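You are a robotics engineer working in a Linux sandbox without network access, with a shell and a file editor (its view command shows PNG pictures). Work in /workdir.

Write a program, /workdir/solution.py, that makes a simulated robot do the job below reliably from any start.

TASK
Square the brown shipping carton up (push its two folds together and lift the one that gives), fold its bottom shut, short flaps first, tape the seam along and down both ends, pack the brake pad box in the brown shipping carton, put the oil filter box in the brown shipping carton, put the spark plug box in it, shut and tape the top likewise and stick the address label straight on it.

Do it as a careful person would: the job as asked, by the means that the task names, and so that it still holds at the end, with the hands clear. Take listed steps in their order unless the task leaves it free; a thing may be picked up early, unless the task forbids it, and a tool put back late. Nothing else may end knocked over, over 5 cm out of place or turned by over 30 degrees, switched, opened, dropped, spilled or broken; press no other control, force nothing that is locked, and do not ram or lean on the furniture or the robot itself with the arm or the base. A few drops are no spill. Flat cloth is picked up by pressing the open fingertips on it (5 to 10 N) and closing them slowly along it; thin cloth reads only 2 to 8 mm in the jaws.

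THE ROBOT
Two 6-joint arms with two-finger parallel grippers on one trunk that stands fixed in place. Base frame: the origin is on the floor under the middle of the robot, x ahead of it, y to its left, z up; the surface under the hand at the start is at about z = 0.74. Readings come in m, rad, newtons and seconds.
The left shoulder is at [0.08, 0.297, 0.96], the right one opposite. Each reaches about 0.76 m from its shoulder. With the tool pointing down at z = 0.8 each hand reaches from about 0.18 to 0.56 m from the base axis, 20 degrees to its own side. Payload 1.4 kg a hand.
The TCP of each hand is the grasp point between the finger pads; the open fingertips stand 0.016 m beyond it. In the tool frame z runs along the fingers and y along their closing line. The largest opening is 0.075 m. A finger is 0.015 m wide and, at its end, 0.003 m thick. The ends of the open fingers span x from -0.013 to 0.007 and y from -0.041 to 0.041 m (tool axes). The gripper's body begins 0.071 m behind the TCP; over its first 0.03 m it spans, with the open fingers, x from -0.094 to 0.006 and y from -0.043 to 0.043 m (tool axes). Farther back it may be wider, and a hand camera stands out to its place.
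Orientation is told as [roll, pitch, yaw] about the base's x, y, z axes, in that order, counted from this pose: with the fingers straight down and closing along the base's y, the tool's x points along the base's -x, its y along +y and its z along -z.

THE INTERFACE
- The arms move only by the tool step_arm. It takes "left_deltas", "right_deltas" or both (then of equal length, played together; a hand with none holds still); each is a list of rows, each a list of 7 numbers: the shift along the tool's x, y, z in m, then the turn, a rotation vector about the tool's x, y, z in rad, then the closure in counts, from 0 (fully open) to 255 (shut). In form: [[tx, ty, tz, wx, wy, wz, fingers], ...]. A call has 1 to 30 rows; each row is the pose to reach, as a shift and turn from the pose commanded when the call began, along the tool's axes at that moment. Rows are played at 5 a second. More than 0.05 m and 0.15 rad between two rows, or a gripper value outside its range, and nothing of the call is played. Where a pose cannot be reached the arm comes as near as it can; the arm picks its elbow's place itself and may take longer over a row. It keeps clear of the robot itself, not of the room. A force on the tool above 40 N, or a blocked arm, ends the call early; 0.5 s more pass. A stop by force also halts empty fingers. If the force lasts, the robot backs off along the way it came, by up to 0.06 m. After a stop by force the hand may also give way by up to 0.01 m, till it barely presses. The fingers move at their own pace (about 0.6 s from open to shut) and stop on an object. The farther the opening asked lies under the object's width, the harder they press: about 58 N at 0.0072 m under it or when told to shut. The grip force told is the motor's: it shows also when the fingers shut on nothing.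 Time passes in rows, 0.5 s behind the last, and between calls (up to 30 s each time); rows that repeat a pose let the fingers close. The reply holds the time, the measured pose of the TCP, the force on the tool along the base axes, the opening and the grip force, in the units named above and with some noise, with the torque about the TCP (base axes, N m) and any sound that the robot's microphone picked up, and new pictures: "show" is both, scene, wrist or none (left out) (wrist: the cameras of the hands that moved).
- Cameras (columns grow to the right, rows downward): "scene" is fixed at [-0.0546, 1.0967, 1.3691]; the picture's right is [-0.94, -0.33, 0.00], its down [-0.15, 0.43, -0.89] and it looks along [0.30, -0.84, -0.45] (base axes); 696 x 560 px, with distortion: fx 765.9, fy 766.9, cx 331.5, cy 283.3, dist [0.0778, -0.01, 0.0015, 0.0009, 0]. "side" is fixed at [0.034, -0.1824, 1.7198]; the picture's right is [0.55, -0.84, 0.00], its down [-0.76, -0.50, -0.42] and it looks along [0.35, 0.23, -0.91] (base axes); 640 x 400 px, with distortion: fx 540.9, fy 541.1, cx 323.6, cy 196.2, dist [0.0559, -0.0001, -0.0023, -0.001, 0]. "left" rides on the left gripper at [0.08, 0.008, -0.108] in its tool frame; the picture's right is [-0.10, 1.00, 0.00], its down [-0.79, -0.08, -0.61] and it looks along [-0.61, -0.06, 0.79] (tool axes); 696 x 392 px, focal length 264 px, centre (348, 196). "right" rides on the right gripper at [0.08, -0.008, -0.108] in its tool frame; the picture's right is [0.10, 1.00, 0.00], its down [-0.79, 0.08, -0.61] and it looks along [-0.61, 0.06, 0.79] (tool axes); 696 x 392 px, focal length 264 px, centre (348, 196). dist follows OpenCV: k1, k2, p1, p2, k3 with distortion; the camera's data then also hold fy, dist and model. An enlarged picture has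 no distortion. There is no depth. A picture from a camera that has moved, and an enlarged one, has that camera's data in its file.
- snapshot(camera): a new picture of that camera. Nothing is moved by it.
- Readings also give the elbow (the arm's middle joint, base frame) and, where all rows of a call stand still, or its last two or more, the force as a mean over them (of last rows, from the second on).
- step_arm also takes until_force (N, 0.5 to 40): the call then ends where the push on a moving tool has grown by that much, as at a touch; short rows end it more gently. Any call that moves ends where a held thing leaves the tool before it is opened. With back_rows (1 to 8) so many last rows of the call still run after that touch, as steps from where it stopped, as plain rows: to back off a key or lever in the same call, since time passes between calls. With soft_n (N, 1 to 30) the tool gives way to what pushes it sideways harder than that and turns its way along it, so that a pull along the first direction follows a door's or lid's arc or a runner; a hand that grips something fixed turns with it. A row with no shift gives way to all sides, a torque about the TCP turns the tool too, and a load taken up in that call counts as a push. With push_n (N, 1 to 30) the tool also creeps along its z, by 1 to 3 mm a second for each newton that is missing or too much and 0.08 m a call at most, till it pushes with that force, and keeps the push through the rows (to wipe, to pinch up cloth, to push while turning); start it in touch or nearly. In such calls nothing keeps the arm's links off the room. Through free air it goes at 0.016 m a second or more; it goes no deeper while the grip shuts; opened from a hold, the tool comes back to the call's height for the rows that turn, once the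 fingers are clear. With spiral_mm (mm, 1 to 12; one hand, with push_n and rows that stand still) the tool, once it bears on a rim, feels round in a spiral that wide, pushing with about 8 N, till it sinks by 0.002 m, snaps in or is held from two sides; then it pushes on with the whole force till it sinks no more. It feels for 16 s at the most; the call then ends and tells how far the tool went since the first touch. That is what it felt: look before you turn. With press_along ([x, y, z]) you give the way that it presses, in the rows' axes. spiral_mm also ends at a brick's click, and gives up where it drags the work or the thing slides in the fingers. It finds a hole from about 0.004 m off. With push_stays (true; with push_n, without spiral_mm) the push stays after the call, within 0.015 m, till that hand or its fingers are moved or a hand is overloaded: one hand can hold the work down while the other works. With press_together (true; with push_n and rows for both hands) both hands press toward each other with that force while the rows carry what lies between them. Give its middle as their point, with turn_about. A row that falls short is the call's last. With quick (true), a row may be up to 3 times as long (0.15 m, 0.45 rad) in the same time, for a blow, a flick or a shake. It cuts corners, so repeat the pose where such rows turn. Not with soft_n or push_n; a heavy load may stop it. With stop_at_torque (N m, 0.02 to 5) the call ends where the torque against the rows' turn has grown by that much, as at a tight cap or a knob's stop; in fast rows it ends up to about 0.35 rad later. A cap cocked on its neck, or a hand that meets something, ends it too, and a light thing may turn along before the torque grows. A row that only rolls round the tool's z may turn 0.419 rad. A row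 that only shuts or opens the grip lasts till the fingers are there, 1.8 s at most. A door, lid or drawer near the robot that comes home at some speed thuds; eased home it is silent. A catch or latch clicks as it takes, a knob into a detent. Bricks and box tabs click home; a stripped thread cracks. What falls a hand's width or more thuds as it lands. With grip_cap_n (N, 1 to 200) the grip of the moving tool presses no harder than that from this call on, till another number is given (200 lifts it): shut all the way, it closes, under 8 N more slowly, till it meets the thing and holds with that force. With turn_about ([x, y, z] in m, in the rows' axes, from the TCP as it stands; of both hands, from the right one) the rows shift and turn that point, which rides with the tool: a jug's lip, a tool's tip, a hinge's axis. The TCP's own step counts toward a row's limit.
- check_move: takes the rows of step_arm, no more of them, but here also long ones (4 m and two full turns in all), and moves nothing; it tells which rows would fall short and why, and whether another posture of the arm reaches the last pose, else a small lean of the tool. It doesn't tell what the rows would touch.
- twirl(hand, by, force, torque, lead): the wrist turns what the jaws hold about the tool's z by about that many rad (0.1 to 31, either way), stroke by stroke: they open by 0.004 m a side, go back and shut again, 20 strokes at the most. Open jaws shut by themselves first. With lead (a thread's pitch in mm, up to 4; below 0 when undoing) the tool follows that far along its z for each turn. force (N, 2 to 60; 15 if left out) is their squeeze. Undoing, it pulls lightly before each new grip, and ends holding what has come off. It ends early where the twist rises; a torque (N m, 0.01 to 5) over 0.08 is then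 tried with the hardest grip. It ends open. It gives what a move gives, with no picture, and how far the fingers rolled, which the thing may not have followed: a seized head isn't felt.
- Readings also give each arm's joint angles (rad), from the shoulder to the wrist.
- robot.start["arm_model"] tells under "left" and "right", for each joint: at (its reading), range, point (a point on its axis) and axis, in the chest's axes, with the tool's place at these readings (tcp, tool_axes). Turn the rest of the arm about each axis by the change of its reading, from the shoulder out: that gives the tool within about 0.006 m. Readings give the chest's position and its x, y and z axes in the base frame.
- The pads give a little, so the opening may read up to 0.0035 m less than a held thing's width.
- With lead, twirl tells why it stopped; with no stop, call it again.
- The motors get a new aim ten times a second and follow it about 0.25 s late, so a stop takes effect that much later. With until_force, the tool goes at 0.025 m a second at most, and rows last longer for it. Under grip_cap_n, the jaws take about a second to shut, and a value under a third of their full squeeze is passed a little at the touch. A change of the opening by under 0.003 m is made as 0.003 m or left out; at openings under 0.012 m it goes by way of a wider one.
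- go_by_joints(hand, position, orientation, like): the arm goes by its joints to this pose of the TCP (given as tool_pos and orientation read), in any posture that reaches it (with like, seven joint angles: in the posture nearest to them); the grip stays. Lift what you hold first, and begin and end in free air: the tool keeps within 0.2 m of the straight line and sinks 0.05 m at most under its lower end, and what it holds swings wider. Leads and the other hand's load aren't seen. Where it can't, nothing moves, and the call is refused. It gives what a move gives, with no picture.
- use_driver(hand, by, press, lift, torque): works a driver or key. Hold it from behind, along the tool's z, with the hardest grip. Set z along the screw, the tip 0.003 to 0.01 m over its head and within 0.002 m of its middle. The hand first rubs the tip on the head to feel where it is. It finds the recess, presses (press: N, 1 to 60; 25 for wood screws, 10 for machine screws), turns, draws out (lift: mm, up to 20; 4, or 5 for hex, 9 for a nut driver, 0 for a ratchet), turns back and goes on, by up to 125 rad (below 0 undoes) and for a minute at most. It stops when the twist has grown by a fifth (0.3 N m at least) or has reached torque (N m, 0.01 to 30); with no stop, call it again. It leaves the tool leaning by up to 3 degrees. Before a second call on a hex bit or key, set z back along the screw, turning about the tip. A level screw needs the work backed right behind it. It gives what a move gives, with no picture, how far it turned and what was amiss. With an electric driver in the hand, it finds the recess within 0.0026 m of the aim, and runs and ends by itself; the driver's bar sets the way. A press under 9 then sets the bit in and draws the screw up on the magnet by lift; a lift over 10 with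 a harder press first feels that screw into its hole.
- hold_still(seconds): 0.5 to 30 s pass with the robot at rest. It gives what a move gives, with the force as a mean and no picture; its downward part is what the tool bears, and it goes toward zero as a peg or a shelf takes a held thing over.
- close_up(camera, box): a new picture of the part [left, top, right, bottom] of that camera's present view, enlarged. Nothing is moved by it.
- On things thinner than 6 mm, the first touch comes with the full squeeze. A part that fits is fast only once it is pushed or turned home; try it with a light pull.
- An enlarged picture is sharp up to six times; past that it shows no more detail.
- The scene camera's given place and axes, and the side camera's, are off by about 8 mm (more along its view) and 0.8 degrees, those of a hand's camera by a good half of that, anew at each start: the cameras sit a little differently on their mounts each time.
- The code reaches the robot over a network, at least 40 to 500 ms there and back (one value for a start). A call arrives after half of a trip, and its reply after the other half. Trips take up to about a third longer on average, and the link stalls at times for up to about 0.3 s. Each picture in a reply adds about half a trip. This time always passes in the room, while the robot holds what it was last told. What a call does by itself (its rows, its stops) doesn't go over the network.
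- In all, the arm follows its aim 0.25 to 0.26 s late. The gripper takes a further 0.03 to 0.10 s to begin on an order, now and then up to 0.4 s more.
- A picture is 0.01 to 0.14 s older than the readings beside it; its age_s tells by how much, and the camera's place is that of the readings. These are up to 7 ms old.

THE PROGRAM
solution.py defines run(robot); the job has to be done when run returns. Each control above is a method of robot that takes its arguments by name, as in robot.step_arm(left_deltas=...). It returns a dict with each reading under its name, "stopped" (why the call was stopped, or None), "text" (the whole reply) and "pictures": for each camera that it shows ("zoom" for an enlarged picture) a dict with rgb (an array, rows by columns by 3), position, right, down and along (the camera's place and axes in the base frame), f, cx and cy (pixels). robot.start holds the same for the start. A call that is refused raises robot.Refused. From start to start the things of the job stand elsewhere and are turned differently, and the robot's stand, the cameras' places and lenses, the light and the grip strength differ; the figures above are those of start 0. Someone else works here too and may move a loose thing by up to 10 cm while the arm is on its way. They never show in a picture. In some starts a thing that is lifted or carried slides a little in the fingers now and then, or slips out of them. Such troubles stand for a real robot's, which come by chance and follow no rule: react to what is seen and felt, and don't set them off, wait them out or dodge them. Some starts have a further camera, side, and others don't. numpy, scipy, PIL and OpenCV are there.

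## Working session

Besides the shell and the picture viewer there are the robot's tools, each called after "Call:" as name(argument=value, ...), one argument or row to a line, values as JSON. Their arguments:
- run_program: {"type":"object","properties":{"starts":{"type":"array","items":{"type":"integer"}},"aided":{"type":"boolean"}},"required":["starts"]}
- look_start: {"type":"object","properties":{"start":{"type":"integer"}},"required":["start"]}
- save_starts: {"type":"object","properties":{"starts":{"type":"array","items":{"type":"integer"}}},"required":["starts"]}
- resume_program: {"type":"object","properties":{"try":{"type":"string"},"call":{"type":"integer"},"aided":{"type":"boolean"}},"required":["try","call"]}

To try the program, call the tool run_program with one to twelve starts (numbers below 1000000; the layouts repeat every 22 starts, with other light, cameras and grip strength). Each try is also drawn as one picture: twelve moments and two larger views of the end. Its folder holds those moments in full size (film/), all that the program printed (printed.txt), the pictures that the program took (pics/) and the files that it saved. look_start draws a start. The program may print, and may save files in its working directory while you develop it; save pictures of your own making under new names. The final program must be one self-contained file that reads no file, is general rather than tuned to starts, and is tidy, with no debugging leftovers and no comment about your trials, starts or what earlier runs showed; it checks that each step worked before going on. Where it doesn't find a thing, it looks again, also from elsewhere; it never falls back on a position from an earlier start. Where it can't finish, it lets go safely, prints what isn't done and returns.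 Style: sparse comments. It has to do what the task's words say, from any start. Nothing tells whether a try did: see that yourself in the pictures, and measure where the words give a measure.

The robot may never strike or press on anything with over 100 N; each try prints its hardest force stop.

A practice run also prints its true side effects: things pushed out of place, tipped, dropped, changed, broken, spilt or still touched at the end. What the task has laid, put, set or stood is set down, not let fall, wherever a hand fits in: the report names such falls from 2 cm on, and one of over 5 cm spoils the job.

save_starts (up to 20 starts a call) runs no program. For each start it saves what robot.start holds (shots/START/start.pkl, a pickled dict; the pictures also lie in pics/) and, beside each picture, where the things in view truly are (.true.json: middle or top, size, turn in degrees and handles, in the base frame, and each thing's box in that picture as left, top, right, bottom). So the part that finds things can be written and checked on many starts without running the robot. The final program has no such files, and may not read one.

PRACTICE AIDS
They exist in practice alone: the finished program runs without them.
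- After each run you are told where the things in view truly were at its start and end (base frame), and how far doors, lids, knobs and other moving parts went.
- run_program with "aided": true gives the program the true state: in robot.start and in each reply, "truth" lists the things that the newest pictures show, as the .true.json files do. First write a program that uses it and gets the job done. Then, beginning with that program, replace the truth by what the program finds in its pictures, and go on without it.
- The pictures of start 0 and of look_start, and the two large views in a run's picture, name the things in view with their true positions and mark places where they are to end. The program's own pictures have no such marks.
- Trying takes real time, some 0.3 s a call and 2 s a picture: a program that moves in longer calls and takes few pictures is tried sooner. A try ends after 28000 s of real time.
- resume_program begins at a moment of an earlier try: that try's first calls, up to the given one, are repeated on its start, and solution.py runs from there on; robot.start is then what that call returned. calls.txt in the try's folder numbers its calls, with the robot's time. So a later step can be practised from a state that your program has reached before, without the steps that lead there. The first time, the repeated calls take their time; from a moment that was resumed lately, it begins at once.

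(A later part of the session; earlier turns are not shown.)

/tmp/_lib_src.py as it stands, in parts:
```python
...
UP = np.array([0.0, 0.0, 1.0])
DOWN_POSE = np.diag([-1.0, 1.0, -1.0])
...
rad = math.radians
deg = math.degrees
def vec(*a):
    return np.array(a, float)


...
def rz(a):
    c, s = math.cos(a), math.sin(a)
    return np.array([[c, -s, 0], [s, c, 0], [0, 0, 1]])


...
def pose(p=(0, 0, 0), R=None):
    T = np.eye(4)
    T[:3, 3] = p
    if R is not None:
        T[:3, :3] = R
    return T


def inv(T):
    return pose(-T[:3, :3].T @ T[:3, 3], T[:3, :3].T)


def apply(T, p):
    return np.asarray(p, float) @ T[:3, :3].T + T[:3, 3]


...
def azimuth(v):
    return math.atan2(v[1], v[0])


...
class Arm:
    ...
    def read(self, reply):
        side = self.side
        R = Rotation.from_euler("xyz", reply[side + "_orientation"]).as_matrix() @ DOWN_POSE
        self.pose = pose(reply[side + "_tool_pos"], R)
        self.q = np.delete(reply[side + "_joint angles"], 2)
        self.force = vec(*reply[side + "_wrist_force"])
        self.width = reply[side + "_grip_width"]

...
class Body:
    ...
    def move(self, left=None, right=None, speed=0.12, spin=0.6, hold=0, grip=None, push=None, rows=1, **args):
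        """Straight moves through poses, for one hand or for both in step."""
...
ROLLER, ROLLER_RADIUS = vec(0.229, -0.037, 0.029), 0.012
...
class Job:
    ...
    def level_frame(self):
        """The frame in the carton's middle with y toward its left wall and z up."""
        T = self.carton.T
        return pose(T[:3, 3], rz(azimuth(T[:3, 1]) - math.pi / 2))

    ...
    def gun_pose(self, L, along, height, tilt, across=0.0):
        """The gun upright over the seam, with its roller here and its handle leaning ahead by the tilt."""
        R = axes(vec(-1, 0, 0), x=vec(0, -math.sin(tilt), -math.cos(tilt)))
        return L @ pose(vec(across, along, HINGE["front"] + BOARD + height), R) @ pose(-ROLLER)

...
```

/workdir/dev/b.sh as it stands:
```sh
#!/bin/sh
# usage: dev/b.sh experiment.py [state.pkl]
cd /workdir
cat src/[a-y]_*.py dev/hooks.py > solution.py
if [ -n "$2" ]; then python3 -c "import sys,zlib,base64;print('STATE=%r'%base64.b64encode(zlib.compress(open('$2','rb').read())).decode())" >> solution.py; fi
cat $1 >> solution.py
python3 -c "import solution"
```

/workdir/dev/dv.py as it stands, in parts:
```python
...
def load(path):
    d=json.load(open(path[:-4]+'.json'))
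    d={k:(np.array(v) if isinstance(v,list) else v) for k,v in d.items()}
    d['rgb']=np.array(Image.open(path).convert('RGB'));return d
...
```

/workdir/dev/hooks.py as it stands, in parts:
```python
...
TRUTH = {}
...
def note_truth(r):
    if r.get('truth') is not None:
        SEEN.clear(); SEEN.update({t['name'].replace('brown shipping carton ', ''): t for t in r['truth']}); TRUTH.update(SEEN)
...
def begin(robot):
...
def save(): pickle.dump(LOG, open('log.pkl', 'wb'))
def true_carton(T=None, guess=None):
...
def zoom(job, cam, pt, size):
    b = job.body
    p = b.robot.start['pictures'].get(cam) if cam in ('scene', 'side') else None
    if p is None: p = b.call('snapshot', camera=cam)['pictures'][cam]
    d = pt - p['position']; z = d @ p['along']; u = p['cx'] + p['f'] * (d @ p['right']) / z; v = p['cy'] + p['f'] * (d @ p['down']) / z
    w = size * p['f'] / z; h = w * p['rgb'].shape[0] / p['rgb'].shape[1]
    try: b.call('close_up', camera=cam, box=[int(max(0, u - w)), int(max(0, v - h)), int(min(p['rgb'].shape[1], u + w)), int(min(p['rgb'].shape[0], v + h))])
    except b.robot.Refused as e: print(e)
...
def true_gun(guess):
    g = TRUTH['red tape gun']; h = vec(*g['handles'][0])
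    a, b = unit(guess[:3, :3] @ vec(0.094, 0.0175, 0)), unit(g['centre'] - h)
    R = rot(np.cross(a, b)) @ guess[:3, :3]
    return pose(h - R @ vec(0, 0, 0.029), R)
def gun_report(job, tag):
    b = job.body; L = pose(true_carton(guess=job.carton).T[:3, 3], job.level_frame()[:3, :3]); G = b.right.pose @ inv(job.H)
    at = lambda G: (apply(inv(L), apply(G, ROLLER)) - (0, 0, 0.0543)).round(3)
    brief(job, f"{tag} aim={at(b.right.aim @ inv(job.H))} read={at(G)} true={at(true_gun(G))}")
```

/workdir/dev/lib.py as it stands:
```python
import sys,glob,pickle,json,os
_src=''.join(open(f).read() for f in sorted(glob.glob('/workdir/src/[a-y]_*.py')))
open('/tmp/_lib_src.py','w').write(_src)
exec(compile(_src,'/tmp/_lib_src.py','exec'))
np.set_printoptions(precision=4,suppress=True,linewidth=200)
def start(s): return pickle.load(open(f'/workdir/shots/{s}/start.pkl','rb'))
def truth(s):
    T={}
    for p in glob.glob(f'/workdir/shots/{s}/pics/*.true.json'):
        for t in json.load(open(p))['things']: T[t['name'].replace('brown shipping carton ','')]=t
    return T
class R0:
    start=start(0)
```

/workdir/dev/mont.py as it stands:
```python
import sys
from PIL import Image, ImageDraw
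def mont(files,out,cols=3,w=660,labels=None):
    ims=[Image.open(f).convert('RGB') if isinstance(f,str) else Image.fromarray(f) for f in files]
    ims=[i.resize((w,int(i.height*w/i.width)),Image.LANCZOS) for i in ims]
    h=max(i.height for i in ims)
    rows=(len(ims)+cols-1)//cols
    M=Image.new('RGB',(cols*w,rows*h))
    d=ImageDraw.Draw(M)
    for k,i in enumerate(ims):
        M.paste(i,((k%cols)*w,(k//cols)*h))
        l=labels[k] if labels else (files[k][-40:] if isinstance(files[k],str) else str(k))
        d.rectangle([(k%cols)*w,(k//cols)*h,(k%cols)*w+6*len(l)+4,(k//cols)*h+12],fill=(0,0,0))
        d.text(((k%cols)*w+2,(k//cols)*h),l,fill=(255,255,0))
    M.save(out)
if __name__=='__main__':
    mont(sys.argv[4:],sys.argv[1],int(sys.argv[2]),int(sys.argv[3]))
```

View /workdir/start0/pics/000_scene.png

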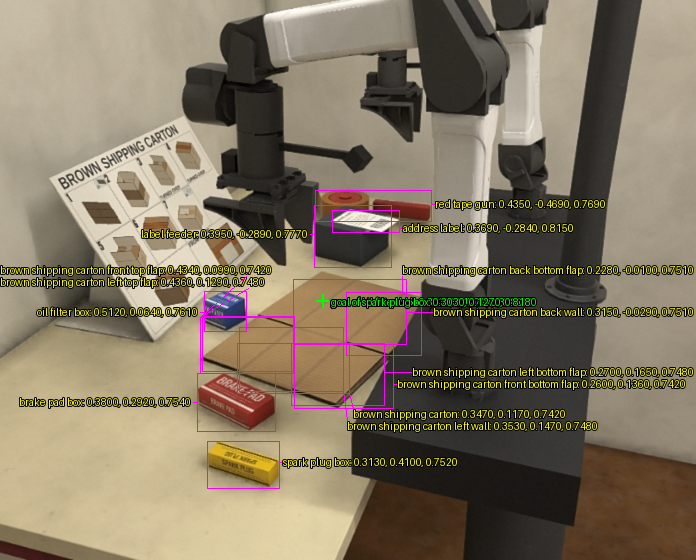

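```bash
cd /workdir; ls runs/031_start13 runs/031_start13/pics runs/031_start13/film; ls *.png /tmp/*.png 2>/dev/null | head -40; cat runs/031_start13/printed.txt | cut -c1-260 | head -70
```

```text
runs/031_start13:
calls.txt
film
film.png
log.pkl
pics
printed.txt
solution.py
state_alone.pkl
state_down.pkl
state_end.pkl
state_half.pkl
state_ready.pkl

runs/031_start13/film:
00_244s.png
01_263s.png
02_280s.png
03_286s.png
04_301s.png
05_305s.png
06_312s.png
07_322s.png
08_330s.png
09_338s.png
10_341s.png
11_341s.png

runs/031_start13/pics:
158_right.json
158_right.png
179_right.json
179_right.png
180_scene.json
180_scene.png
194_scene.json
194_scene.png
195_zoom.json
195_zoom.png
199_scene.json
199_scene.png
200_zoom.json
200_zoom.png
205_scene.json
205_scene.png
206_zoom.json
206_zoom.png
212_scene.json
212_scene.png
213_zoom.json
213_zoom.png
218_scene.json
218_scene.png
219_zoom.json
219_zoom.png
221_scene.json
221_scene.png
222_zoom.json
222_zoom.png
/tmp/m.png
#129 down le=[2 0 7] re=[3 2 3]: th=87 fb=90 bb=87 lb=90 rb=90 c=[0.46  0.051 0.866] yaw=34 turn=90 tilt=0 FL=[-3  1 17] FR=[ 1 -1 -1]
#130 held le=[-2 -3  6] re=[3 2 3]: th=87 ft=-2 fb=90 bt=4 bb=90 lb=90 rb=90 c=[0.465 0.055 0.866] yaw=34 turn=90 tilt=0 FL=[-2  1 20] FR=[ 1 -2 -1]
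width 0.022
#143 ready aim=[-0.005 -0.16  -0.04 ] read=[-0.005 -0.16  -0.039] true=[-0.005 -0.156 -0.039]: th=88 ft=-2 fb=90 bt=4 bb=90 lb=90 rb=90 c=[0.465 0.055 0.866] yaw=34 turn=90 tilt=-0 FL=[-2  1 20] FR=[ 8  2 -3]
H [[ 0.9841  0.0148  0.177   0.0353]
 [ 0.0145 -0.9999  0.0032  0.0016]
 [ 0.1771 -0.0006 -0.9842  0.0228]
 [ 0.      0.      0.      1.    ]] 10.198865006144603
#145 near aim=[-0.    -0.135 -0.045] read=[ 0.002 -0.136 -0.045] true=[ 0.003 -0.134 -0.044]: th=88 ft=-2 fb=90 bt=4 bb=90 lb=90 rb=90 c=[0.465 0.055 0.866] yaw=34 turn=90 tilt=-0 FL=[-3  1 19] FR=[-7 -1 -5]
MARK ready 145 t 288.4
#146 -0.119 -0.045 aim=[-0.    -0.119 -0.045] read=[ 0.003 -0.118 -0.047] true=[ 0.004 -0.122 -0.047]: th=88 ft=-2 fb=90 bt=4 bb=90 lb=90 rb=90 c=[0.465 0.055 0.866] yaw=34 turn=90 tilt=-0 FL=[-2  1 20] FR=[ 6  2 -3]
#147 -0.119 -0.045 aim=[-0.002 -0.119 -0.045] read=[-0.    -0.112 -0.05 ] true=[ 0.    -0.117 -0.052]: th=88 ft=-2 fb=90 bt=4 bb=90 lb=90 rb=90 c=[0.465 0.055 0.866] yaw=34 turn=90 tilt=0 FL=[-2  1 20] FR=[ 9  1 -2]
#148 -0.119 -0.02 aim=[-0.002 -0.119 -0.02 ] read=[ 0.004 -0.112 -0.02 ] true=[ 0.006 -0.117 -0.022]: th=88 ft=-2 fb=90 bt=4 bb=90 lb=90 rb=90 c=[0.465 0.055 0.866] yaw=34 turn=90 tilt=0 FL=[-2  1 20] FR=[ 0 -2 -9]
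#149 -0.119 0.005 aim=[-0.005 -0.119  0.005] read=[ 0.005 -0.107  0.011] true=[ 0.006 -0.112  0.01 ]: th=88 ft=-2 fb=90 bt=4 bb=90 lb=90 rb=90 c=[0.465 0.055 0.866] yaw=34 turn=90 tilt=0 FL=[-1  2 20] FR=[ 1 -1 -7]
#150 -0.117 0.018 aim=[-0.008 -0.117  0.018] read=[-0.004 -0.099  0.016] true=[-0.003 -0.101  0.015]: th=88 ft=-2 fb=90 bt=4 bb=90 lb=90 rb=90 c=[0.465 0.055 0.866] yaw=34 turn=90 tilt=0 FL=[-1  1 19] FR=[ 1 -1 -7]
#151 -0.098 0.016 aim=[-0.005 -0.098  0.016] read=[-0.002 -0.085  0.015] true=[-0.    -0.086  0.015]: th=88 ft=-2 fb=90 bt=4 bb=90 lb=90 rb=90 c=[0.465 0.055 0.866] yaw=34 turn=90 tilt=0 FL=[-2  1 19] FR=[ 5  2 -2]
  msg 152 heard: rip
#152 -0.095 0.012 aim=[-0.004 -0.095  0.012] read=[ 0.    -0.084  0.013] true=[ 0.003 -0.087  0.015]: th=88 ft=-2 fb=90 bt=4 bb=90 lb=90 rb=90 c=[0.465 0.055 0.866] yaw=34 turn=90 tilt=0 FL=[-1  1 18] FR=[4 2 4]
  msg 153 heard: rip
#153 -0.070 0.012 aim=[-0.004 -0.07   0.012] read=[-0.002 -0.069  0.011] true=[ 0.001 -0.073  0.015]: th=88 ft=-2 fb=90 bt=4 bb=90 lb=90 rb=90 c=[0.465 0.055 0.866] yaw=34 turn=90 tilt=0 FL=[-1  1 18] FR=[-2 -3  2]
  msg 154 heard: rip
#154 -0.040 0.012 aim=[-0.003 -0.04   0.012] read=[ 0.001 -0.043  0.011] true=[ 0.004 -0.047  0.014]: th=88 ft=-2 fb=90 bt=4 bb=90 lb=90 rb=90 c=[0.465 0.055 0.866] yaw=34 turn=90 tilt=0 FL=[-2  0 18] FR=[-3 -4  2]
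  msg 155 heard: rip
#155 -0.010 0.012 aim=[-0.004 -0.01   0.012] read=[-0.002 -0.015  0.011] true=[ 0.001 -0.02   0.015]: th=88 ft=-2 fb=90 bt=4 bb=90 lb=90 rb=90 c=[0.465 0.055 0.866] yaw=34 turn=90 tilt=0 FL=[-2  1 18] FR=[-2 -5  4]
MARK half 157 t 304.6
#158 left up le=[1 1 1] re=[ 3  0 -1]: th=88 fb=90 bt=4 bb=90 lb=90 rb=90 c=[0.465 0.054 0.866] yaw=34 turn=90 tilt=-0 FL=[ 0 -1 -3] FR=[-2 -4  4]
#160 left away le=[-1  1 -1] re=[ 3  0 -1]: th=88 fb=90 bt=4 bb=90 lb=90 rb=90 c=[0.465 0.054 0.866] yaw=34 turn=90 tilt=-0 FL=[-4 -4 -3] FR=[-2 -4  4]
MARK alone 162 t 312.2
  msg 163 heard: rip
#163 0.020 0.012 aim=[0.    0.02  0.012] read=[0.003 0.022 0.011] true=[0.007 0.019 0.014]: th=88 ft=-2 fb=90 bb=90 lb=90 rb=90 c=[0.463 0.053 0.866] yaw=34 turn=90 tilt=0 FL=[-3 -4 -3] FR=[-2 -6  1]
  msg 164 heard: rip, rip
#164 0.050 0.012 aim=[0.001 0.05  0.012] read=[0.002 0.051 0.01 ] true=[0.005 0.048 0.013]: th=88 ft=-2 fb=90 bb=90 lb=90 rb=90 c=[0.463 0.053 0.866] yaw=34 turn=90 tilt=0 FL=[-5 -5 -3] FR=[-2 -7  1]
  msg 165 heard: rip
#165 0.080 0.012 aim=[0.002 0.08  0.012] read=[0.003 0.079 0.01 ] true=[0.006 0.075 0.012]: th=88 ft=-2 fb=90 bb=90 lb=90 rb=90 c=[0.463 0.053 0.866] yaw=34 turn=90 tilt=0 FL=[-3 -4 -3] FR=[-1 -8  2]
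  msg 166 heard: rip
#166 0.100 0.012 aim=[0.002 0.1   0.012] read=[0.002 0.101 0.009] true=[0.004 0.098 0.01 ]: th=88 fb=90 bb=90 lb=90 rb=90 c=[0.463 0.053 0.866] yaw=34 turn=90 tilt=0 FL=[-4 -4 -1] FR=[-1 -8  1]
MARK end 168 t 322.2
#169 0.108 0.012 aim=[0.002 0.108 0.012] read=[0.006 0.115 0.011] true=[0.009 0.114 0.012]: th=88 fb=90 bb=90 lb=90 rb=90 c=[0.463 0.053 0.866] yaw=34 turn=90 tilt=0 FL=[-4 -5 -3] FR=[ -2 -11  -6]
#170 0.125 0.006 aim=[0.001 0.125 0.006] read=[0.004 0.13  0.001] true=[0.007 0.129 0.   ]: th=88 fb=90 bb=90 lb=90 rb=90 c=[0.463 0.053 0.866] yaw=34 turn=90 tilt=0 FL=[-4 -4 -3] FR=[ -2 -11  -7]
#171 0.125 -0.015 aim=[ 0.001  0.128 -0.015] read=[-0.     0.129 -0.022] true=[ 0.004  0.128 -0.023]: th=88 fb=90 bb=90 lb=90 rb=90 c=[0.463 0.05  0.866] yaw=34 turn=90 tilt=-0 FL=[-3 -4 -3] FR=[ 1  2 -1]
#172 0.122 -0.035 aim=[ 0.004  0.126 -0.035] read=[ 0.     0.126 -0.045] true=[ 0.003  0.129 -0.047]: th=88 fb=90 bb=90 lb=90 rb=90 c=[0.464 0.049 0.866] yaw=34 turn=90 tilt=0 FL=[-4 -5 -3] FR=[ 0  2 -1]
#173 0.122 -0.05 aim=[ 0.006  0.126 -0.05 ] read=[ 0.002  0.127 -0.06 ] true=[ 0.006  0.128 -0.061]: th=88 fb=90 bb=90 lb=90 rb=90 c=[0.465 0.049 0.866] yaw=34 turn=90 tilt=-0 FL=[-4 -4 -3] FR=[ 0  0 -2]
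MARK down 175 t 330.0
#176 0.122 -0.05 aim=[ 0.009  0.134 -0.05 ] read=[ 0.005  0.132 -0.066] true=[ 0.008  0.133 -0.068]: th=88 fb=90 bb=90 lb=90 rb=90 c=[0.468 0.042 0.866] yaw=35 turn=90 tilt=0 FL=[-4 -4 -3] FR=[ 2  8 -4]
#177 0.125 -0.05 aim=[ 0.009  0.15  -0.05 ] read=[ 0.004  0.145 -0.066] true=[ 0.008  0.146 -0.068]: th=88 fb=90 bb=90 lb=90 rb=90 c=[0.475 0.031 0.866] yaw=35 turn=90 tilt=0 FL=[-4 -4 -3] FR=[ 2  9 -4]
#178 0.130 -0.05 aim=[ 0.01   0.171 -0.05 ] read=[ 0.004  0.165 -0.065] true=[ 0.006  0.165 -0.068]: th=88 fb=90 bb=90 lb=90 rb=90 c=[0.483 0.018 0.866] yaw=35 turn=90 tilt=0 FL=[-4 -5 -2] FR=[ 3  8 -4]
  msg 179 heard: snap
#179 0.134 -0.05 aim=[ 0.011  0.2   -0.05 ] read=[ 0.004  0.191 -0.068] true=[ 0.004  0.19  -0.07 ]: th=88 fb=90 bb=90 lb=90 rb=90 c=[ 0.496 -0.003  0.866] yaw=35 turn=90 tilt=0 FL=[-4 -4 -3] FR=[ 3  7 -3]
#182 0.170 -0.05 aim=[ 0.012  0.236 -0.05 ] read=[ 0.012  0.236 -0.054] true=[ 0.015  0.235 -0.056]: th=88 fb=90 bb=90 lb=90 rb=90 c=[ 0.496 -0.003  0.866] yaw=35 turn=90 tilt=0 FL=[-4 -4 -3] FR=[-3 -8 -6]
```

```bash
cd /workdir; python3 dev/mont.py /tmp/m.png 3 520 runs/031_start13/pics/{195,200,206,213,219,222}_zoom.png; ls runs/00[1-5]*/pics | head -60
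```

```text
runs/003_start1/pics:
000_left.json
000_left.png
000_right.json
000_right.png
000_scene.json
000_scene.png
000_side.json
000_side.png
001_zoom.json
001_zoom.png
002_zoom.json
002_zoom.png
003_zoom.json
003_zoom.png
004_zoom.json
004_zoom.png
005_zoom.json
005_zoom.png
006_zoom.json
006_zoom.png
007_zoom.json
007_zoom.png
008_zoom.json
008_zoom.png
009_zoom.json
009_zoom.png

runs/004_start0/pics:
000_left.json
000_left.png
000_right.json
000_right.png
000_scene.json
000_scene.png
000_side.json
000_side.png
002_right.json
002_right.png
003_zoom.json
003_zoom.png
005_right.json
005_right.png
006_zoom.json
006_zoom.png
009_right.json
009_right.png
010_zoom.json
010_zoom.png
012_right.json
012_right.png
013_zoom.json
013_zoom.png
016_right.json
016_right.png
017_zoom.json
017_zoom.png
018_scene.json
018_scene.png
019_zoom.json
```

View /tmp/m.png

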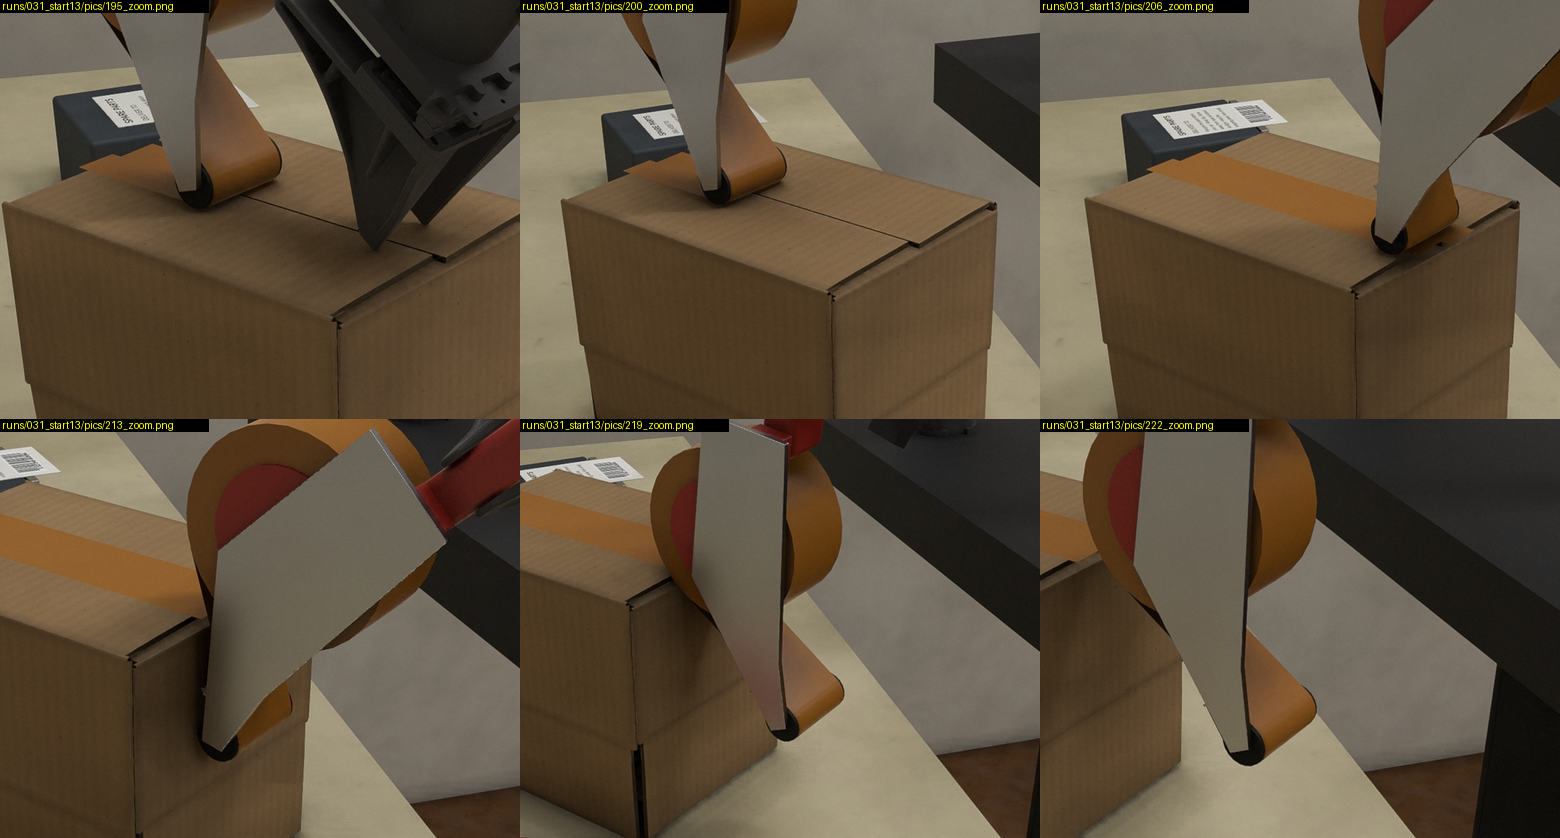

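```bash
cd /workdir; python3 dev/mont.py /tmp/m.png 3 520 runs/003_start1/pics/00[1-9]_zoom.png; cat runs/031_start13/calls.txt | tail -3; python3 - <<'E'
import pickle
L=pickle.load(open('/workdir/runs/031_start13/log.pkl','rb'))
for l in L[::-1]:
    if l['r'].get('truth'):
        for t in l['r']['truth']: 
            if 'flap' not in t['name'] and 'wall' not in t['name']: print(t)
        break
print(L[-8]['r']['text'])
E
```

```text
182 340.3 s step_arm
183 340.5 s snapshot
184 340.9 s close_up
{'name': 'brown shipping carton', 'centre': [0.432, -0.045, 0.866], 'size': [0.21, 0.101, 0.004], 'yaw': -55.0, 'tilt': 90, 'foot_top_z': [0.816, 0.917]}
{'name': 'brake pad box', 'centre': [0.609, 0.14, 0.754], 'size': [0.1, 0.052, 0.028], 'yaw': 154.0, 'tilt': 0, 'foot_top_z': [0.74, 0.768]}
{'name': 'brown shipping carton inside', 'top': [0.494, -0.001, 0.911], 'size': [0.198, 0.138], 'yaw': -55.0}
{'name': 'oil filter box', 'centre': [0.487, 0.278, 0.761], 'size': [0.05, 0.05, 0.042], 'yaw': 163.0, 'tilt': 0, 'foot_top_z': [0.74, 0.782]}
{'name': 'spark plug box', 'centre': [0.383, 0.281, 0.752], 'size': [0.088, 0.025, 0.025], 'yaw': 52.0, 'tilt': 0, 'foot_top_z': [0.74, 0.765]}
{'name': 'address label', 'centre': [0.421, -0.406, 0.815], 'size': [0.076, 0.114, 0.0], 'yaw': -84.0, 'tilt': 0, 'foot_top_z': [0.814, 0.816]}
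{'name': 'red tape gun', 'centre': [0.402, 0.165, 1.005], 'size': [0.307, 0.125, 0.058], 'yaw': -57.0, 'tilt': 90, 'foot_top_z': [0.845, 1.164], 'handles': [[0.388, 0.188, 1.096]]}
clock: 334.3
left_tool_pos: [0.3292, 0.6011, 0.9786]
left_orientation: [0.0, -0.296, 0.707]
left_wrist_force: [-4.5, -4.2, -2.7]
left_wrist_torque: [0.06, -0.07, -0.07]
left_grip_width: 0.0338
left_gripper_force: 0.1
left_joint angles: [-0.843, 0.407, 0.0, 1.33, 1.112, 1.531, -0.131]
left_elbow: [0.1429, 0.3929, 1.2031]
right_tool_pos: [0.3799, 0.2054, 1.0454]
right_orientation: [-1.187, -1.051, 1.724]
right_wrist_force: [2.4, 8.8, -3.9]
right_wrist_torque: [0.24, 0.04, -0.03]
right_grip_width: 0.0217
right_gripper_force: 54.0
right_joint angles: [1.204, 0.572, 0.0, 1.436, -0.192, 2.269, -0.328]
right_elbow: [0.118, -0.1481, 1.1821]
right joints allow a turn about the tool's z of: [2.269, -1.571]
chest position: [0.0, -0.0001, 0.96]
chest axes: [[1.0, 0.0, -0.0001], [0.0, 1.0, 0.0], [0.0001, 0.0, 1.0]]
```

View /tmp/m.png

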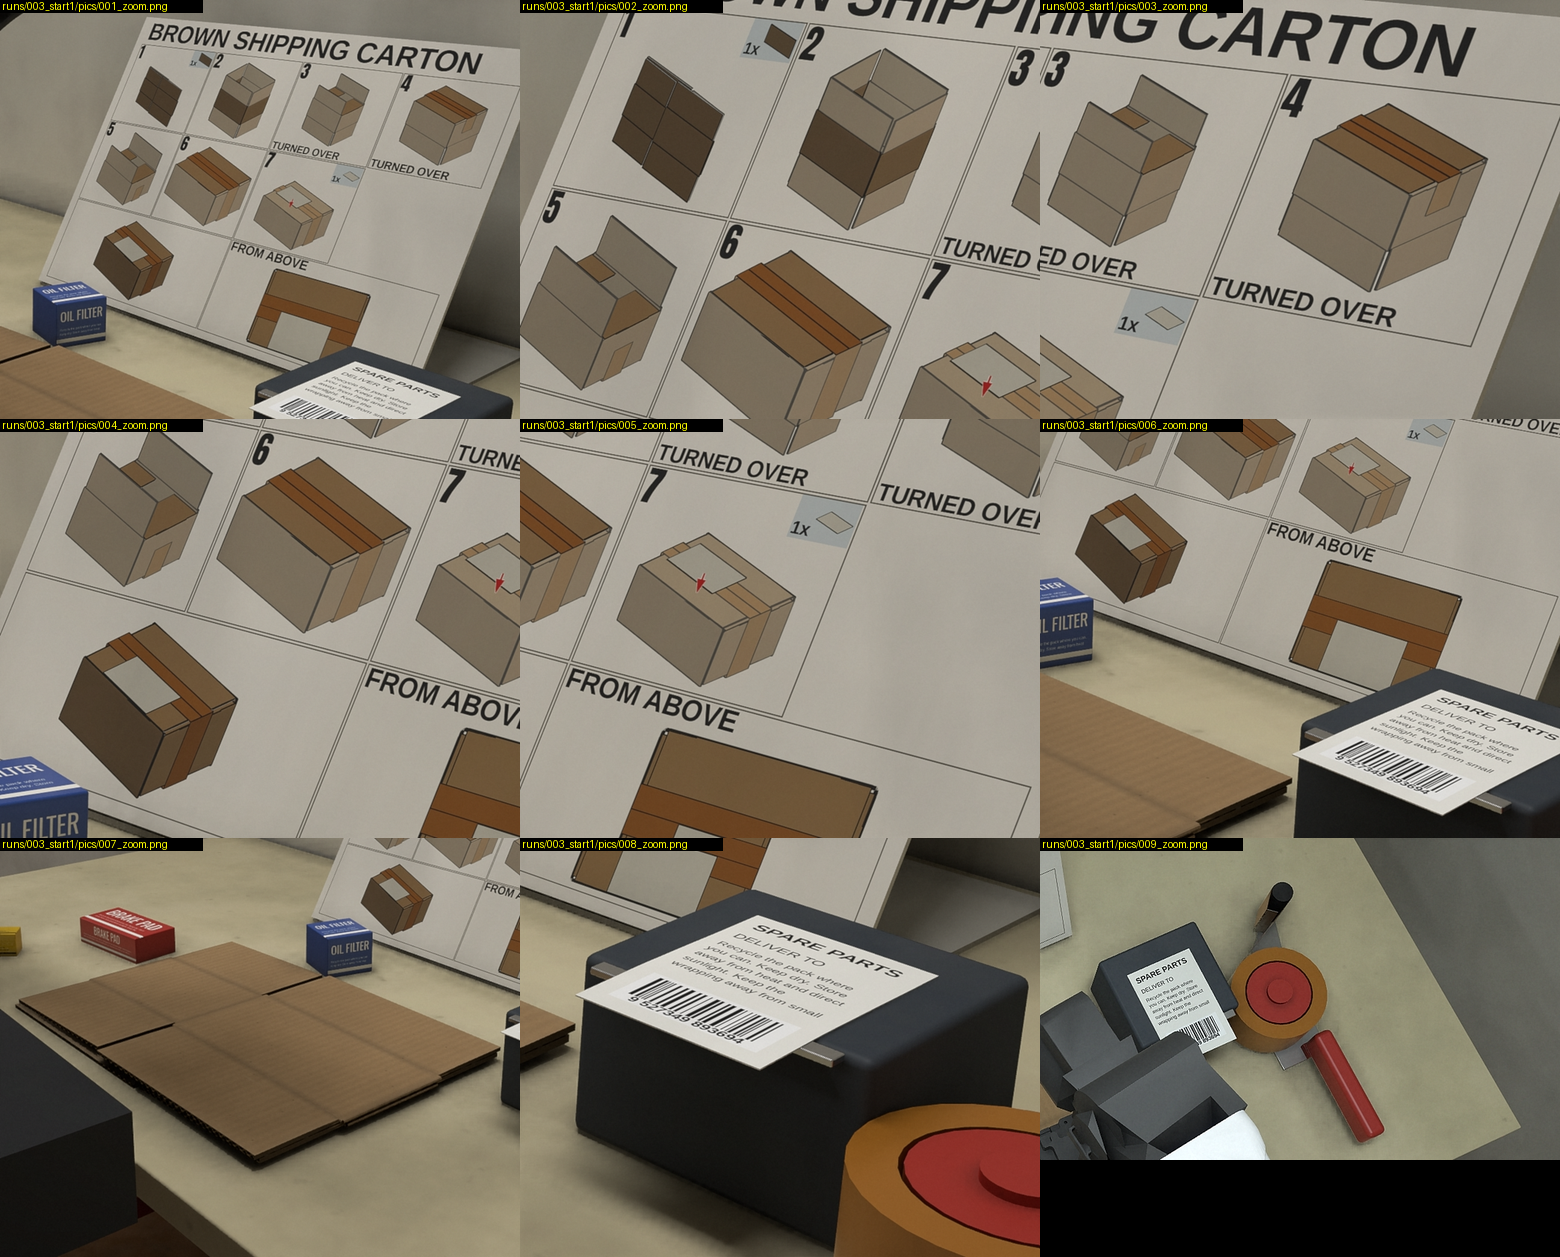

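```bash
cd /workdir; cat dev/f6.py dev/x4.py; ls runs/020_start13 runs/021_start13 runs/028_start13| grep state; cat runs/029_start13/printed.txt | cut -c1-200 | sed -n 1,30p
```

```text
from lib import *
import sys
b=Body(R0); b.boxes.pop('table')
job=Job(R0)
H=pose((0.035,0,0.024),down(math.pi,-rad(10)))
b.right.carried=np.c_[apply(inv(H),GUN_BALLS[:,:3]),GUN_BALLS[:,3]]
RB=b.right.balls(0.022); b.right.width=b.right.opening=0.022
P1=[(-0.14,-0.05,0),(-0.121,0.012,5),(-0.06,0.012,10),(-0.01,0.012,10)]
P2=[(-0.01,0.012,10),(0.05,0.012,25),(0.109,0.012,40),(0.121,-0.05,40),(0.14,-0.04,20)]
def lean(az,l,spin): # tool leaning toward azimuth az by l; camera side spin
    return rot(rad(l)*np.cross(UP,heading(rad(az))))@down(rad(spin))
OPT=[(az,l,sp) for az in (0,30,60,90) for l in (35,50,62) for sp in (0,-45,-90,-135,45)]
def ev(x,y,yaw):
    out=[]
    for top in (0.921,0.849):
        L=pose((x,y,top-0.0543),rz(rad(yaw)))
        sol=[[solve('right',job.gun_pose(L,u,h,rad(p))@H) for u,h,p in P] for P in (P1,P2)]
        sl=min(s for S in sol for _,s in S)
        Q=[np.array([q for q,_ in S]) for S in sol]
        room=b.room('right',alone=True,width=0.022)(np.vstack(Q)).min()
        balls=[arm_balls('right',q,RB,True) for q in Q]
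        def left(T,k,w):
            q,s=solve('left',T)
            if s<0.1: return -1
            p,r=arm_balls('left',q,hand_balls(w),True)
            d=ball_distance(p,r,*balls[k]).min()
            lo=(p[0,:,2]-r)[40:].min()-top if False else 1
            return min(s/0.3*0.04,d)
        hold=max((left(L@tip_at(vec(0,0.07,0.0543),down(rad(-90),rad(p))),0,0.075),p) for p in (20,38,50))
        anc=max((left(L@tip_at(vec(0.06,u,0.0543),lean(*o)),1,0),u,o) for u in (0.08,0.0) for o in OPT)
        out.append((sl,room,hold,anc))
    return out
for x in (0.38,0.44,0.50,0.55):
  for y in (-0.14,-0.07,0.0):
    row=[]
    for yaw in (20,35,50,65):
        o=ev(x,y,yaw)
        row.append(f"{yaw}: s{min(a[0] for a in o):.2f} r{1000*min(a[1] for a in o):.0f} h{1000*min(a[2][0] for a in o):.0f} a{1000*o[0][3][0]:.0f}/{1000*o[1][3][0]:.0f}")
    print(x,y,' | '.join(row),o[0][3][1:])
def run(robot):
    job = begin(robot); body = job.body
    try:
        sense(job, 'scene'); L = job.level_frame(); pitch = rad(15)
        arc = lambda a, b, r=0.055: {side: [job.on_short_flap(L, side, t, pitch, r) for t in np.linspace(rad(a), rad(b), 2 + int(abs(b - a) / 15))] for side in SIDES}
        for angle, wait, r in ((140, 15, 0.055), (160, 0, 0.05), (175, 0, 0.045)):
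            body.move(**arc(30, angle, r), speed=0.07, hold=2)
            job.check(f'folded {angle}')
            if wait: body.call('hold_still', seconds=wait); job.check('held')
            body.move(**arc(angle, 30, r), speed=0.12, hold=1)
            job.check('back')
            body.call('hold_still', seconds=3); job.check('later')
        mark(job, 'short2')
    finally: save()
state_short2.pkl
state_held.pkl
state_lifted.pkl
state_long.pkl
state_ready.pkl
state_swung.pkl
state_yawed.pkl
state_held.pkl
state_lifted.pkl
state_long.pkl
state_ready.pkl
state_swung.pkl
width 0.0217
MARK lifted 135 t 267.9
#139 down le=[ 4 -2  8] re=[ 0  2 -3]: th=87 fb=90 bb=87 lb=90 rb=90 c=[0.46  0.051 0.866] yaw=34 turn=90 tilt=0 FL=[-1  1 18] FR=[ 1 -1 -6]
#140 held le=[-1 -4  6] re=[ 0  2 -3]: th=88 ft=-3 fb=90 bt=5 bb=90 lb=90 rb=90 c=[0.466 0.055 0.866] yaw=34 turn=90 tilt=-0 FL=[-2  0 18] FR=[ 0  0 -7]
MARK held 141 t 277.7
#144 ready aim=[ 0.   -0.16 -0.04] read=[ 0.   -0.16 -0.04] true=[ 0.001 -0.153 -0.04 ]: th=88 ft=-3 fb=90 bt=5 bb=90 lb=90 rb=90 c=[0.466 0.055 0.866] yaw=34 turn=90 tilt=-0 FL=[-2  1 19] FR=[ 8  2 -
#145 near aim=[-0.   -0.14 -0.04] read=[-0.002 -0.139 -0.042] true=[-0.002 -0.142 -0.042]: th=88 ft=-3 fb=90 bt=5 bb=90 lb=90 rb=90 c=[0.466 0.055 0.866] yaw=34 turn=90 tilt=-0 FL=[-3  0 17] FR=[ 9  3
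MARK ready 145 t 286.5
#146 -0.121 -0.04 aim=[-0.    -0.121 -0.04 ] read=[-0.001 -0.121 -0.041] true=[-0.002 -0.125 -0.04 ]: th=88 ft=-3 fb=90 bt=5 bb=90 lb=90 rb=90 c=[0.466 0.055 0.866] yaw=34 turn=90 tilt=-0 FL=[-2  1 18
#147 -0.121 -0.04 aim=[-0.    -0.121 -0.04 ] read=[-0.001 -0.109 -0.04 ] true=[-0.001 -0.117 -0.039]: th=88 ft=-3 fb=90 bt=5 bb=90 lb=90 rb=90 c=[0.466 0.055 0.866] yaw=34 turn=90 tilt=-0 FL=[-2  1 19
  msg 150 heard: rip
#150 -0.121 -0.02 aim=[-0.    -0.121 -0.02 ] read=[-0.003 -0.108 -0.025] true=[-0.002 -0.116 -0.025]: th=88 ft=-3 fb=90 bt=5 bb=90 lb=90 rb=90 c=[0.466 0.055 0.866] yaw=34 turn=90 tilt=-0 FL=[-2  1 19
#151 -0.121 0.0 aim=[-0.    -0.121 -0.   ] read=[-0.002 -0.109 -0.005] true=[-0.003 -0.116 -0.005]: th=88 ft=-3 fb=90 bt=5 bb=90 lb=90 rb=90 c=[0.466 0.055 0.866] yaw=34 turn=90 tilt=-0 FL=[-3  0 19] 
#152 -0.117 0.009 aim=[-0.    -0.117  0.009] read=[-0.021 -0.109 -0.015] true=[-0.021 -0.117 -0.015]: th=88 ft=-3 fb=90 bt=5 bb=90 lb=90 rb=90 c=[0.466 0.055 0.866] yaw=34 turn=90 tilt=-0 FL=[-4  0 19
#155 -0.105 0.012 aim=[-0.    -0.105  0.012] read=[-0.035 -0.109 -0.025] true=[-0.036 -0.115 -0.024]: th=88 ft=-3 fb=90 bt=5 bb=90 lb=90 rb=90 c=[0.466 0.055 0.866] yaw=34 turn=90 tilt=-0 FL=[-3  1 18
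#156 -0.06 0.012 aim=[-0.    -0.06   0.012] read=[-0.044 -0.105 -0.028] true=[-0.043 -0.113 -0.025]: th=88 ft=-3 fb=90 bt=5 bb=90 lb=90 rb=90 c=[0.466 0.055 0.866] yaw=34 turn=90 tilt=-0 FL=[-2  1 19]
#157 -0.01 0.012 aim=[ 0.003 -0.012  0.012] read=[-0.055 -0.101 -0.027] true=[-0.055 -0.11  -0.024]: th=88 ft=-3 fb=90 bt=5 bb=90 lb=90 rb=90 c=[0.463 0.055 0.867] yaw=32 turn=90 tilt=-0 FL=[-4  2 20]
MARK half 162 t 303.4
```

```bash
cd /workdir; grep -l "snap" runs/*/printed.txt; cat runs/030_start13/printed.txt | cut -c1-170 | head -40; cd dev; python3 - <<'E'
from lib import *
exec(open('/workdir/dev/hooks.py').read())
L=pickle.load(open('/workdir/runs/031_start13/log.pkl','rb'))
H=np.array([[ 0.9841,  0.0148,  0.177,   0.0353],[ 0.0145, -0.9999,  0.0032,  0.0016],[ 0.1771, -0.0006, -0.9842,  0.0228],[0,0,0,1]])
for l in L:
    r=l['r']; note_truth(r)
    if l['n']>=166 and 'right_tool_pos' in r:
        T=pose(r['right_tool_pos'],Rotation.from_euler("xyz", r["right_orientation"]).as_matrix()@DOWN_POSE); G=true_gun(T@inv(H))
        c=true_carton(TRUTH); F=pose(c.T[:3,3],rz(azimuth(c.T[:3,1])-math.pi/2)); g=inv(F)@G
        print(l['n'],r['clock'],(apply(g,ROLLER)-(0,0,0.0543)).round(3),'phi',round(deg(math.atan2(-g[1,0],-g[2,0])),1),'snap' in r['text'],'rip' in r['text'].split('heard')[-1] and 'heard' in r['text'])
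E
```

```text
runs/031_start13/printed.txt
#146 -0.117 -0.045 aim=[-0.    -0.117 -0.045] read=[-0.009 -0.115 -0.052] true=[ 0.08  -0.119 -0.041]: th=88 ft=-3 fb=90 bt=6 bb=90 lb=90 rb=90 c=[0.466 0.055 0.866] yaw=
#147 -0.114 -0.045 aim=[ 0.006 -0.114 -0.045] read=[-0.005 -0.108 -0.051] true=[ 0.084 -0.118 -0.04 ]: th=88 ft=-3 fb=90 bt=6 bb=90 lb=90 rb=90 c=[0.466 0.055 0.866] yaw=
#148 -0.114 -0.02 aim=[ 0.01  -0.114 -0.02 ] read=[ 0.012 -0.062 -0.006] true=[ 0.101 -0.063  0.01 ]: th=88 ft=-3 fb=90 bt=5 bb=90 lb=90 rb=90 c=[0.466 0.055 0.866] yaw=3
#149 -0.114 0.005 aim=[ 0.002 -0.114  0.005] read=[-0.001 -0.073  0.008] true=[ 0.09  -0.072  0.022]: th=88 ft=-3 fb=90 bt=5 bb=90 lb=90 rb=90 c=[0.466 0.055 0.866] yaw=3
#150 -0.112 0.018 aim=[ 0.002 -0.112  0.018] read=[-0.002 -0.085  0.016] true=[ 0.087 -0.085  0.029]: th=88 ft=-3 fb=90 bt=5 bb=90 lb=90 rb=90 c=[0.466 0.055 0.866] yaw=3
#151 -0.098 0.016 aim=[ 0.003 -0.098  0.016] read=[-0.005 -0.084  0.008] true=[ 0.085 -0.083  0.019]: th=88 ft=-3 fb=90 bt=5 bb=90 lb=90 rb=90 c=[0.466 0.055 0.866] yaw=3
#154 -0.095 0.012 aim=[ 0.007 -0.095  0.012] read=[-0.004 -0.083  0.005] true=[ 0.087 -0.083  0.019]: th=88 ft=-3 fb=90 bt=5 bb=90 lb=90 rb=90 c=[0.466 0.055 0.866] yaw=3
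#155 -0.07 0.012 aim=[ 0.009 -0.07   0.012] read=[ 0.004 -0.057  0.   ] true=[ 0.097 -0.053  0.015]: th=88 ft=-3 fb=90 bt=5 bb=90 lb=90 rb=90 c=[0.466 0.055 0.866] yaw=34
#156 -0.04 0.012 aim=[ 0.006 -0.04   0.012] read=[ 0.003 -0.027  0.001] true=[ 0.095 -0.024  0.015]: th=88 ft=-3 fb=90 bt=5 bb=90 lb=90 rb=90 c=[0.466 0.055 0.866] yaw=34
#157 -0.01 0.012 aim=[ 0.004 -0.01   0.012] read=[0.001 0.003 0.001] true=[0.094 0.005 0.016]: th=88 ft=-3 fb=90 bt=5 bb=90 lb=90 rb=90 c=[0.466 0.055 0.866] yaw=34 turn=
MARK half 160 t 303.6
#161 left up le=[ 0 -6  9] re=[ -6   5 -24]: th=89 fb=66 bt=5 bb=65 lb=89 rb=89 c=[0.45  0.046 0.866] yaw=26 turn=90 tilt=0 FL=[ 0  0 -1] FR=[-2 -4 -6]
#163 left away le=[-2  0 -1] re=[ -6   5 -24]: th=87 ft=-3 fb=53 bb=53 lb=89 rb=89 c=[0.448 0.049 0.866] yaw=25 turn=90 tilt=0 FL=[5 2 3] FR=[-3 -5 -6]
MARK alone 165 t 310.7
#166 0.02 0.012 aim=[0.027 0.014 0.012] read=[ 0.012  0.025 -0.011] true=[ 0.105  0.031 -0.001]: th=87 ft=-3 fb=53 bb=53 lb=89 rb=89 c=[0.442 0.047 0.866] yaw=26 turn=90 
#167 0.05 0.012 aim=[0.04  0.042 0.012] read=[ 0.025  0.059 -0.02 ] true=[ 0.117  0.067 -0.014]: th=87 ft=-3 fb=53 bb=53 lb=89 rb=89 c=[0.438 0.046 0.866] yaw=27 turn=90 
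#168 0.08 0.012 aim=[0.043 0.072 0.012] read=[ 0.037  0.094 -0.019] true=[ 0.13   0.107 -0.013]: th=87 ft=-3 fb=53 bb=53 lb=89 rb=89 c=[0.438 0.046 0.866] yaw=27 turn=90 
#169 0.1 0.012 aim=[0.037 0.092 0.012] read=[ 0.037  0.115 -0.02 ] true=[ 0.131  0.131 -0.014]: th=87 fb=53 bb=53 lb=89 rb=89 c=[0.438 0.046 0.867] yaw=27 turn=90 tilt=-0
MARK end 171 t 320.9
  msg 172 right hand out of reach, approached as far as the arm can: row 2 (row 2: the arm would meet the other arm; short by 0.009 m and 0.017 rad)
#172 0.108 0.012 aim=[0.031 0.1   0.012] read=[ 0.037  0.115 -0.008] true=[ 0.128  0.129 -0.001]: th=87 fb=53 bb=53 lb=89 rb=89 c=[0.438 0.046 0.867] yaw=27 turn=90 tilt=
  msg 173 right hand out of reach, approached as far as the arm can: row 1 (row 1: the arm would meet the other arm; short by 0.005 m and 0.017 rad)
#173 0.125 0.006 aim=[0.026 0.117 0.006] read=[ 0.035  0.114 -0.008] true=[ 0.128  0.128 -0.002]: th=87 fb=53 bb=53 lb=89 rb=89 c=[0.438 0.046 0.867] yaw=27 turn=90 tilt=
  msg 174 the right forearm leant on something, up to 5 N
#174 0.125 -0.015 aim=[ 0.021  0.117 -0.015] read=[0.042 0.116 0.009] true=[0.133 0.128 0.023]: th=87 fb=53 bb=53 lb=89 rb=89 c=[0.438 0.046 0.867] yaw=27 turn=90 tilt=-0
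#175 0.122 -0.035 aim=[ 0.012  0.114 -0.035] read=[ 0.032  0.111 -0.024] true=[ 0.122  0.123 -0.013]: th=87 fb=53 bb=53 lb=89 rb=89 c=[0.438 0.046 0.867] yaw=27 turn=90 t
#176 0.122 -0.05 aim=[ 0.009  0.114 -0.05 ] read=[ 0.032  0.113 -0.034] true=[ 0.122  0.125 -0.022]: th=87 fb=53 bb=53 lb=89 rb=89 c=[0.438 0.046 0.867] yaw=27 turn=90 ti
MARK down 178 t 328.1
#179 0.122 -0.05 aim=[ 0.007  0.114 -0.05 ] read=[ 0.027  0.11  -0.034] true=[ 0.116  0.121 -0.021]: th=87 fb=53 bt=5 bb=53 lb=89 rb=89 c=[0.438 0.046 0.866] yaw=27 turn=
#180 0.12527828533759847 -0.05 aim=[ 0.008  0.117 -0.05 ] read=[ 0.025  0.113 -0.038] true=[ 0.112  0.121 -0.025]: th=87 fb=53 bt=5 bb=53 lb=89 rb=89 c=[0.438 0.046 0.866
#181 0.1298647988570416 -0.05 aim=[ 0.011  0.122 -0.05 ] read=[ 0.03   0.118 -0.036] true=[ 0.119  0.123 -0.021]: th=87 ft=-3 fb=53 bb=53 lb=89 rb=89 c=[0.438 0.046 0.866
#182 0.1342123444429938 -0.05 aim=[ 0.014  0.125 -0.05 ] read=[ 0.027  0.119 -0.041] true=[ 0.116  0.12  -0.028]: th=87 ft=-3 fb=53 bb=53 lb=89 rb=89 c=[0.434 0.045 0.866
#185 0.17 -0.05 aim=[ 0.017  0.161 -0.05 ] read=[ 0.038  0.167 -0.017] true=[0.126 0.165 0.   ]: th=87 ft=-3 fb=53 bb=53 lb=89 rb=89 c=[0.434 0.045 0.866] yaw=29 turn=90 
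166 322.2 [0.003 0.098 0.01 ] phi 45.5 False True
169 324.1 [0.009 0.114 0.012] phi 45.6 False False
170 325.6 [0.007 0.129 0.   ] phi 45.4 False False
171 327.2 [ 0.005  0.128 -0.023] phi 45.7 False False
172 328.7 [ 0.004  0.129 -0.047] phi 45.5 False False
173 330.0 [ 0.007  0.127 -0.061] phi 46.2 False False
176 332.6 [ 0.01   0.132 -0.068] phi 37.4 False False
177 334.3 [ 0.011  0.144 -0.068] phi 27.5 False False
178 336.0 [ 0.011  0.161 -0.068] phi 17.7 False False
179 337.7 [ 0.01   0.184 -0.07 ] phi 8.1 True False
182 340.3 [ 0.022  0.228 -0.056] phi 5.4 False False
```

```bash
cd /workdir; cat > dev/x10.py <<'E'
def run(robot):
    job = begin(robot); body = job.body
    try:
        H = job.H; L = job.level_frame(); s = L[:3, 1]; off = job.off
        def to(u, h, phi, fs, fz, cam=None):
            p = vec(0, u, h) + off
            body.move(right=job.gun_pose(L, p[1], p[2], rad(phi), p[0]) @ H, push={'right': fs * s - fz * UP}, speed=0.04, hold=1, rows=2); gun_report(job, f'{u:.3f} {h}')
            if cam: zoom(job, cam, apply(L, (0, 0.12, 0.06)), 0.12)
        to(0.10, 0.014, 44, 0, 0)
        to(0.13, 0.025, 44, 0.5, 0, 'scene')
        to(0.16, 0.03, 44, 0.5, 0, 'scene')
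        to(0.18, 0.03, 44, 0.5, 0)
        to(0.20, 0.03, 44, 0.5, 0, 'scene')
        to(0.22, 0.03, 44, 0.5, 0)
        to(0.24, 0.03, 44, 0.5, 0, 'scene')
    finally: save()
E
sed -i 's/^def gun_report.*/&/' dev/hooks.py; sh dev/b.sh dev/x10.py runs/031_start13/state_end.pkl
```

```text
(no output)
```

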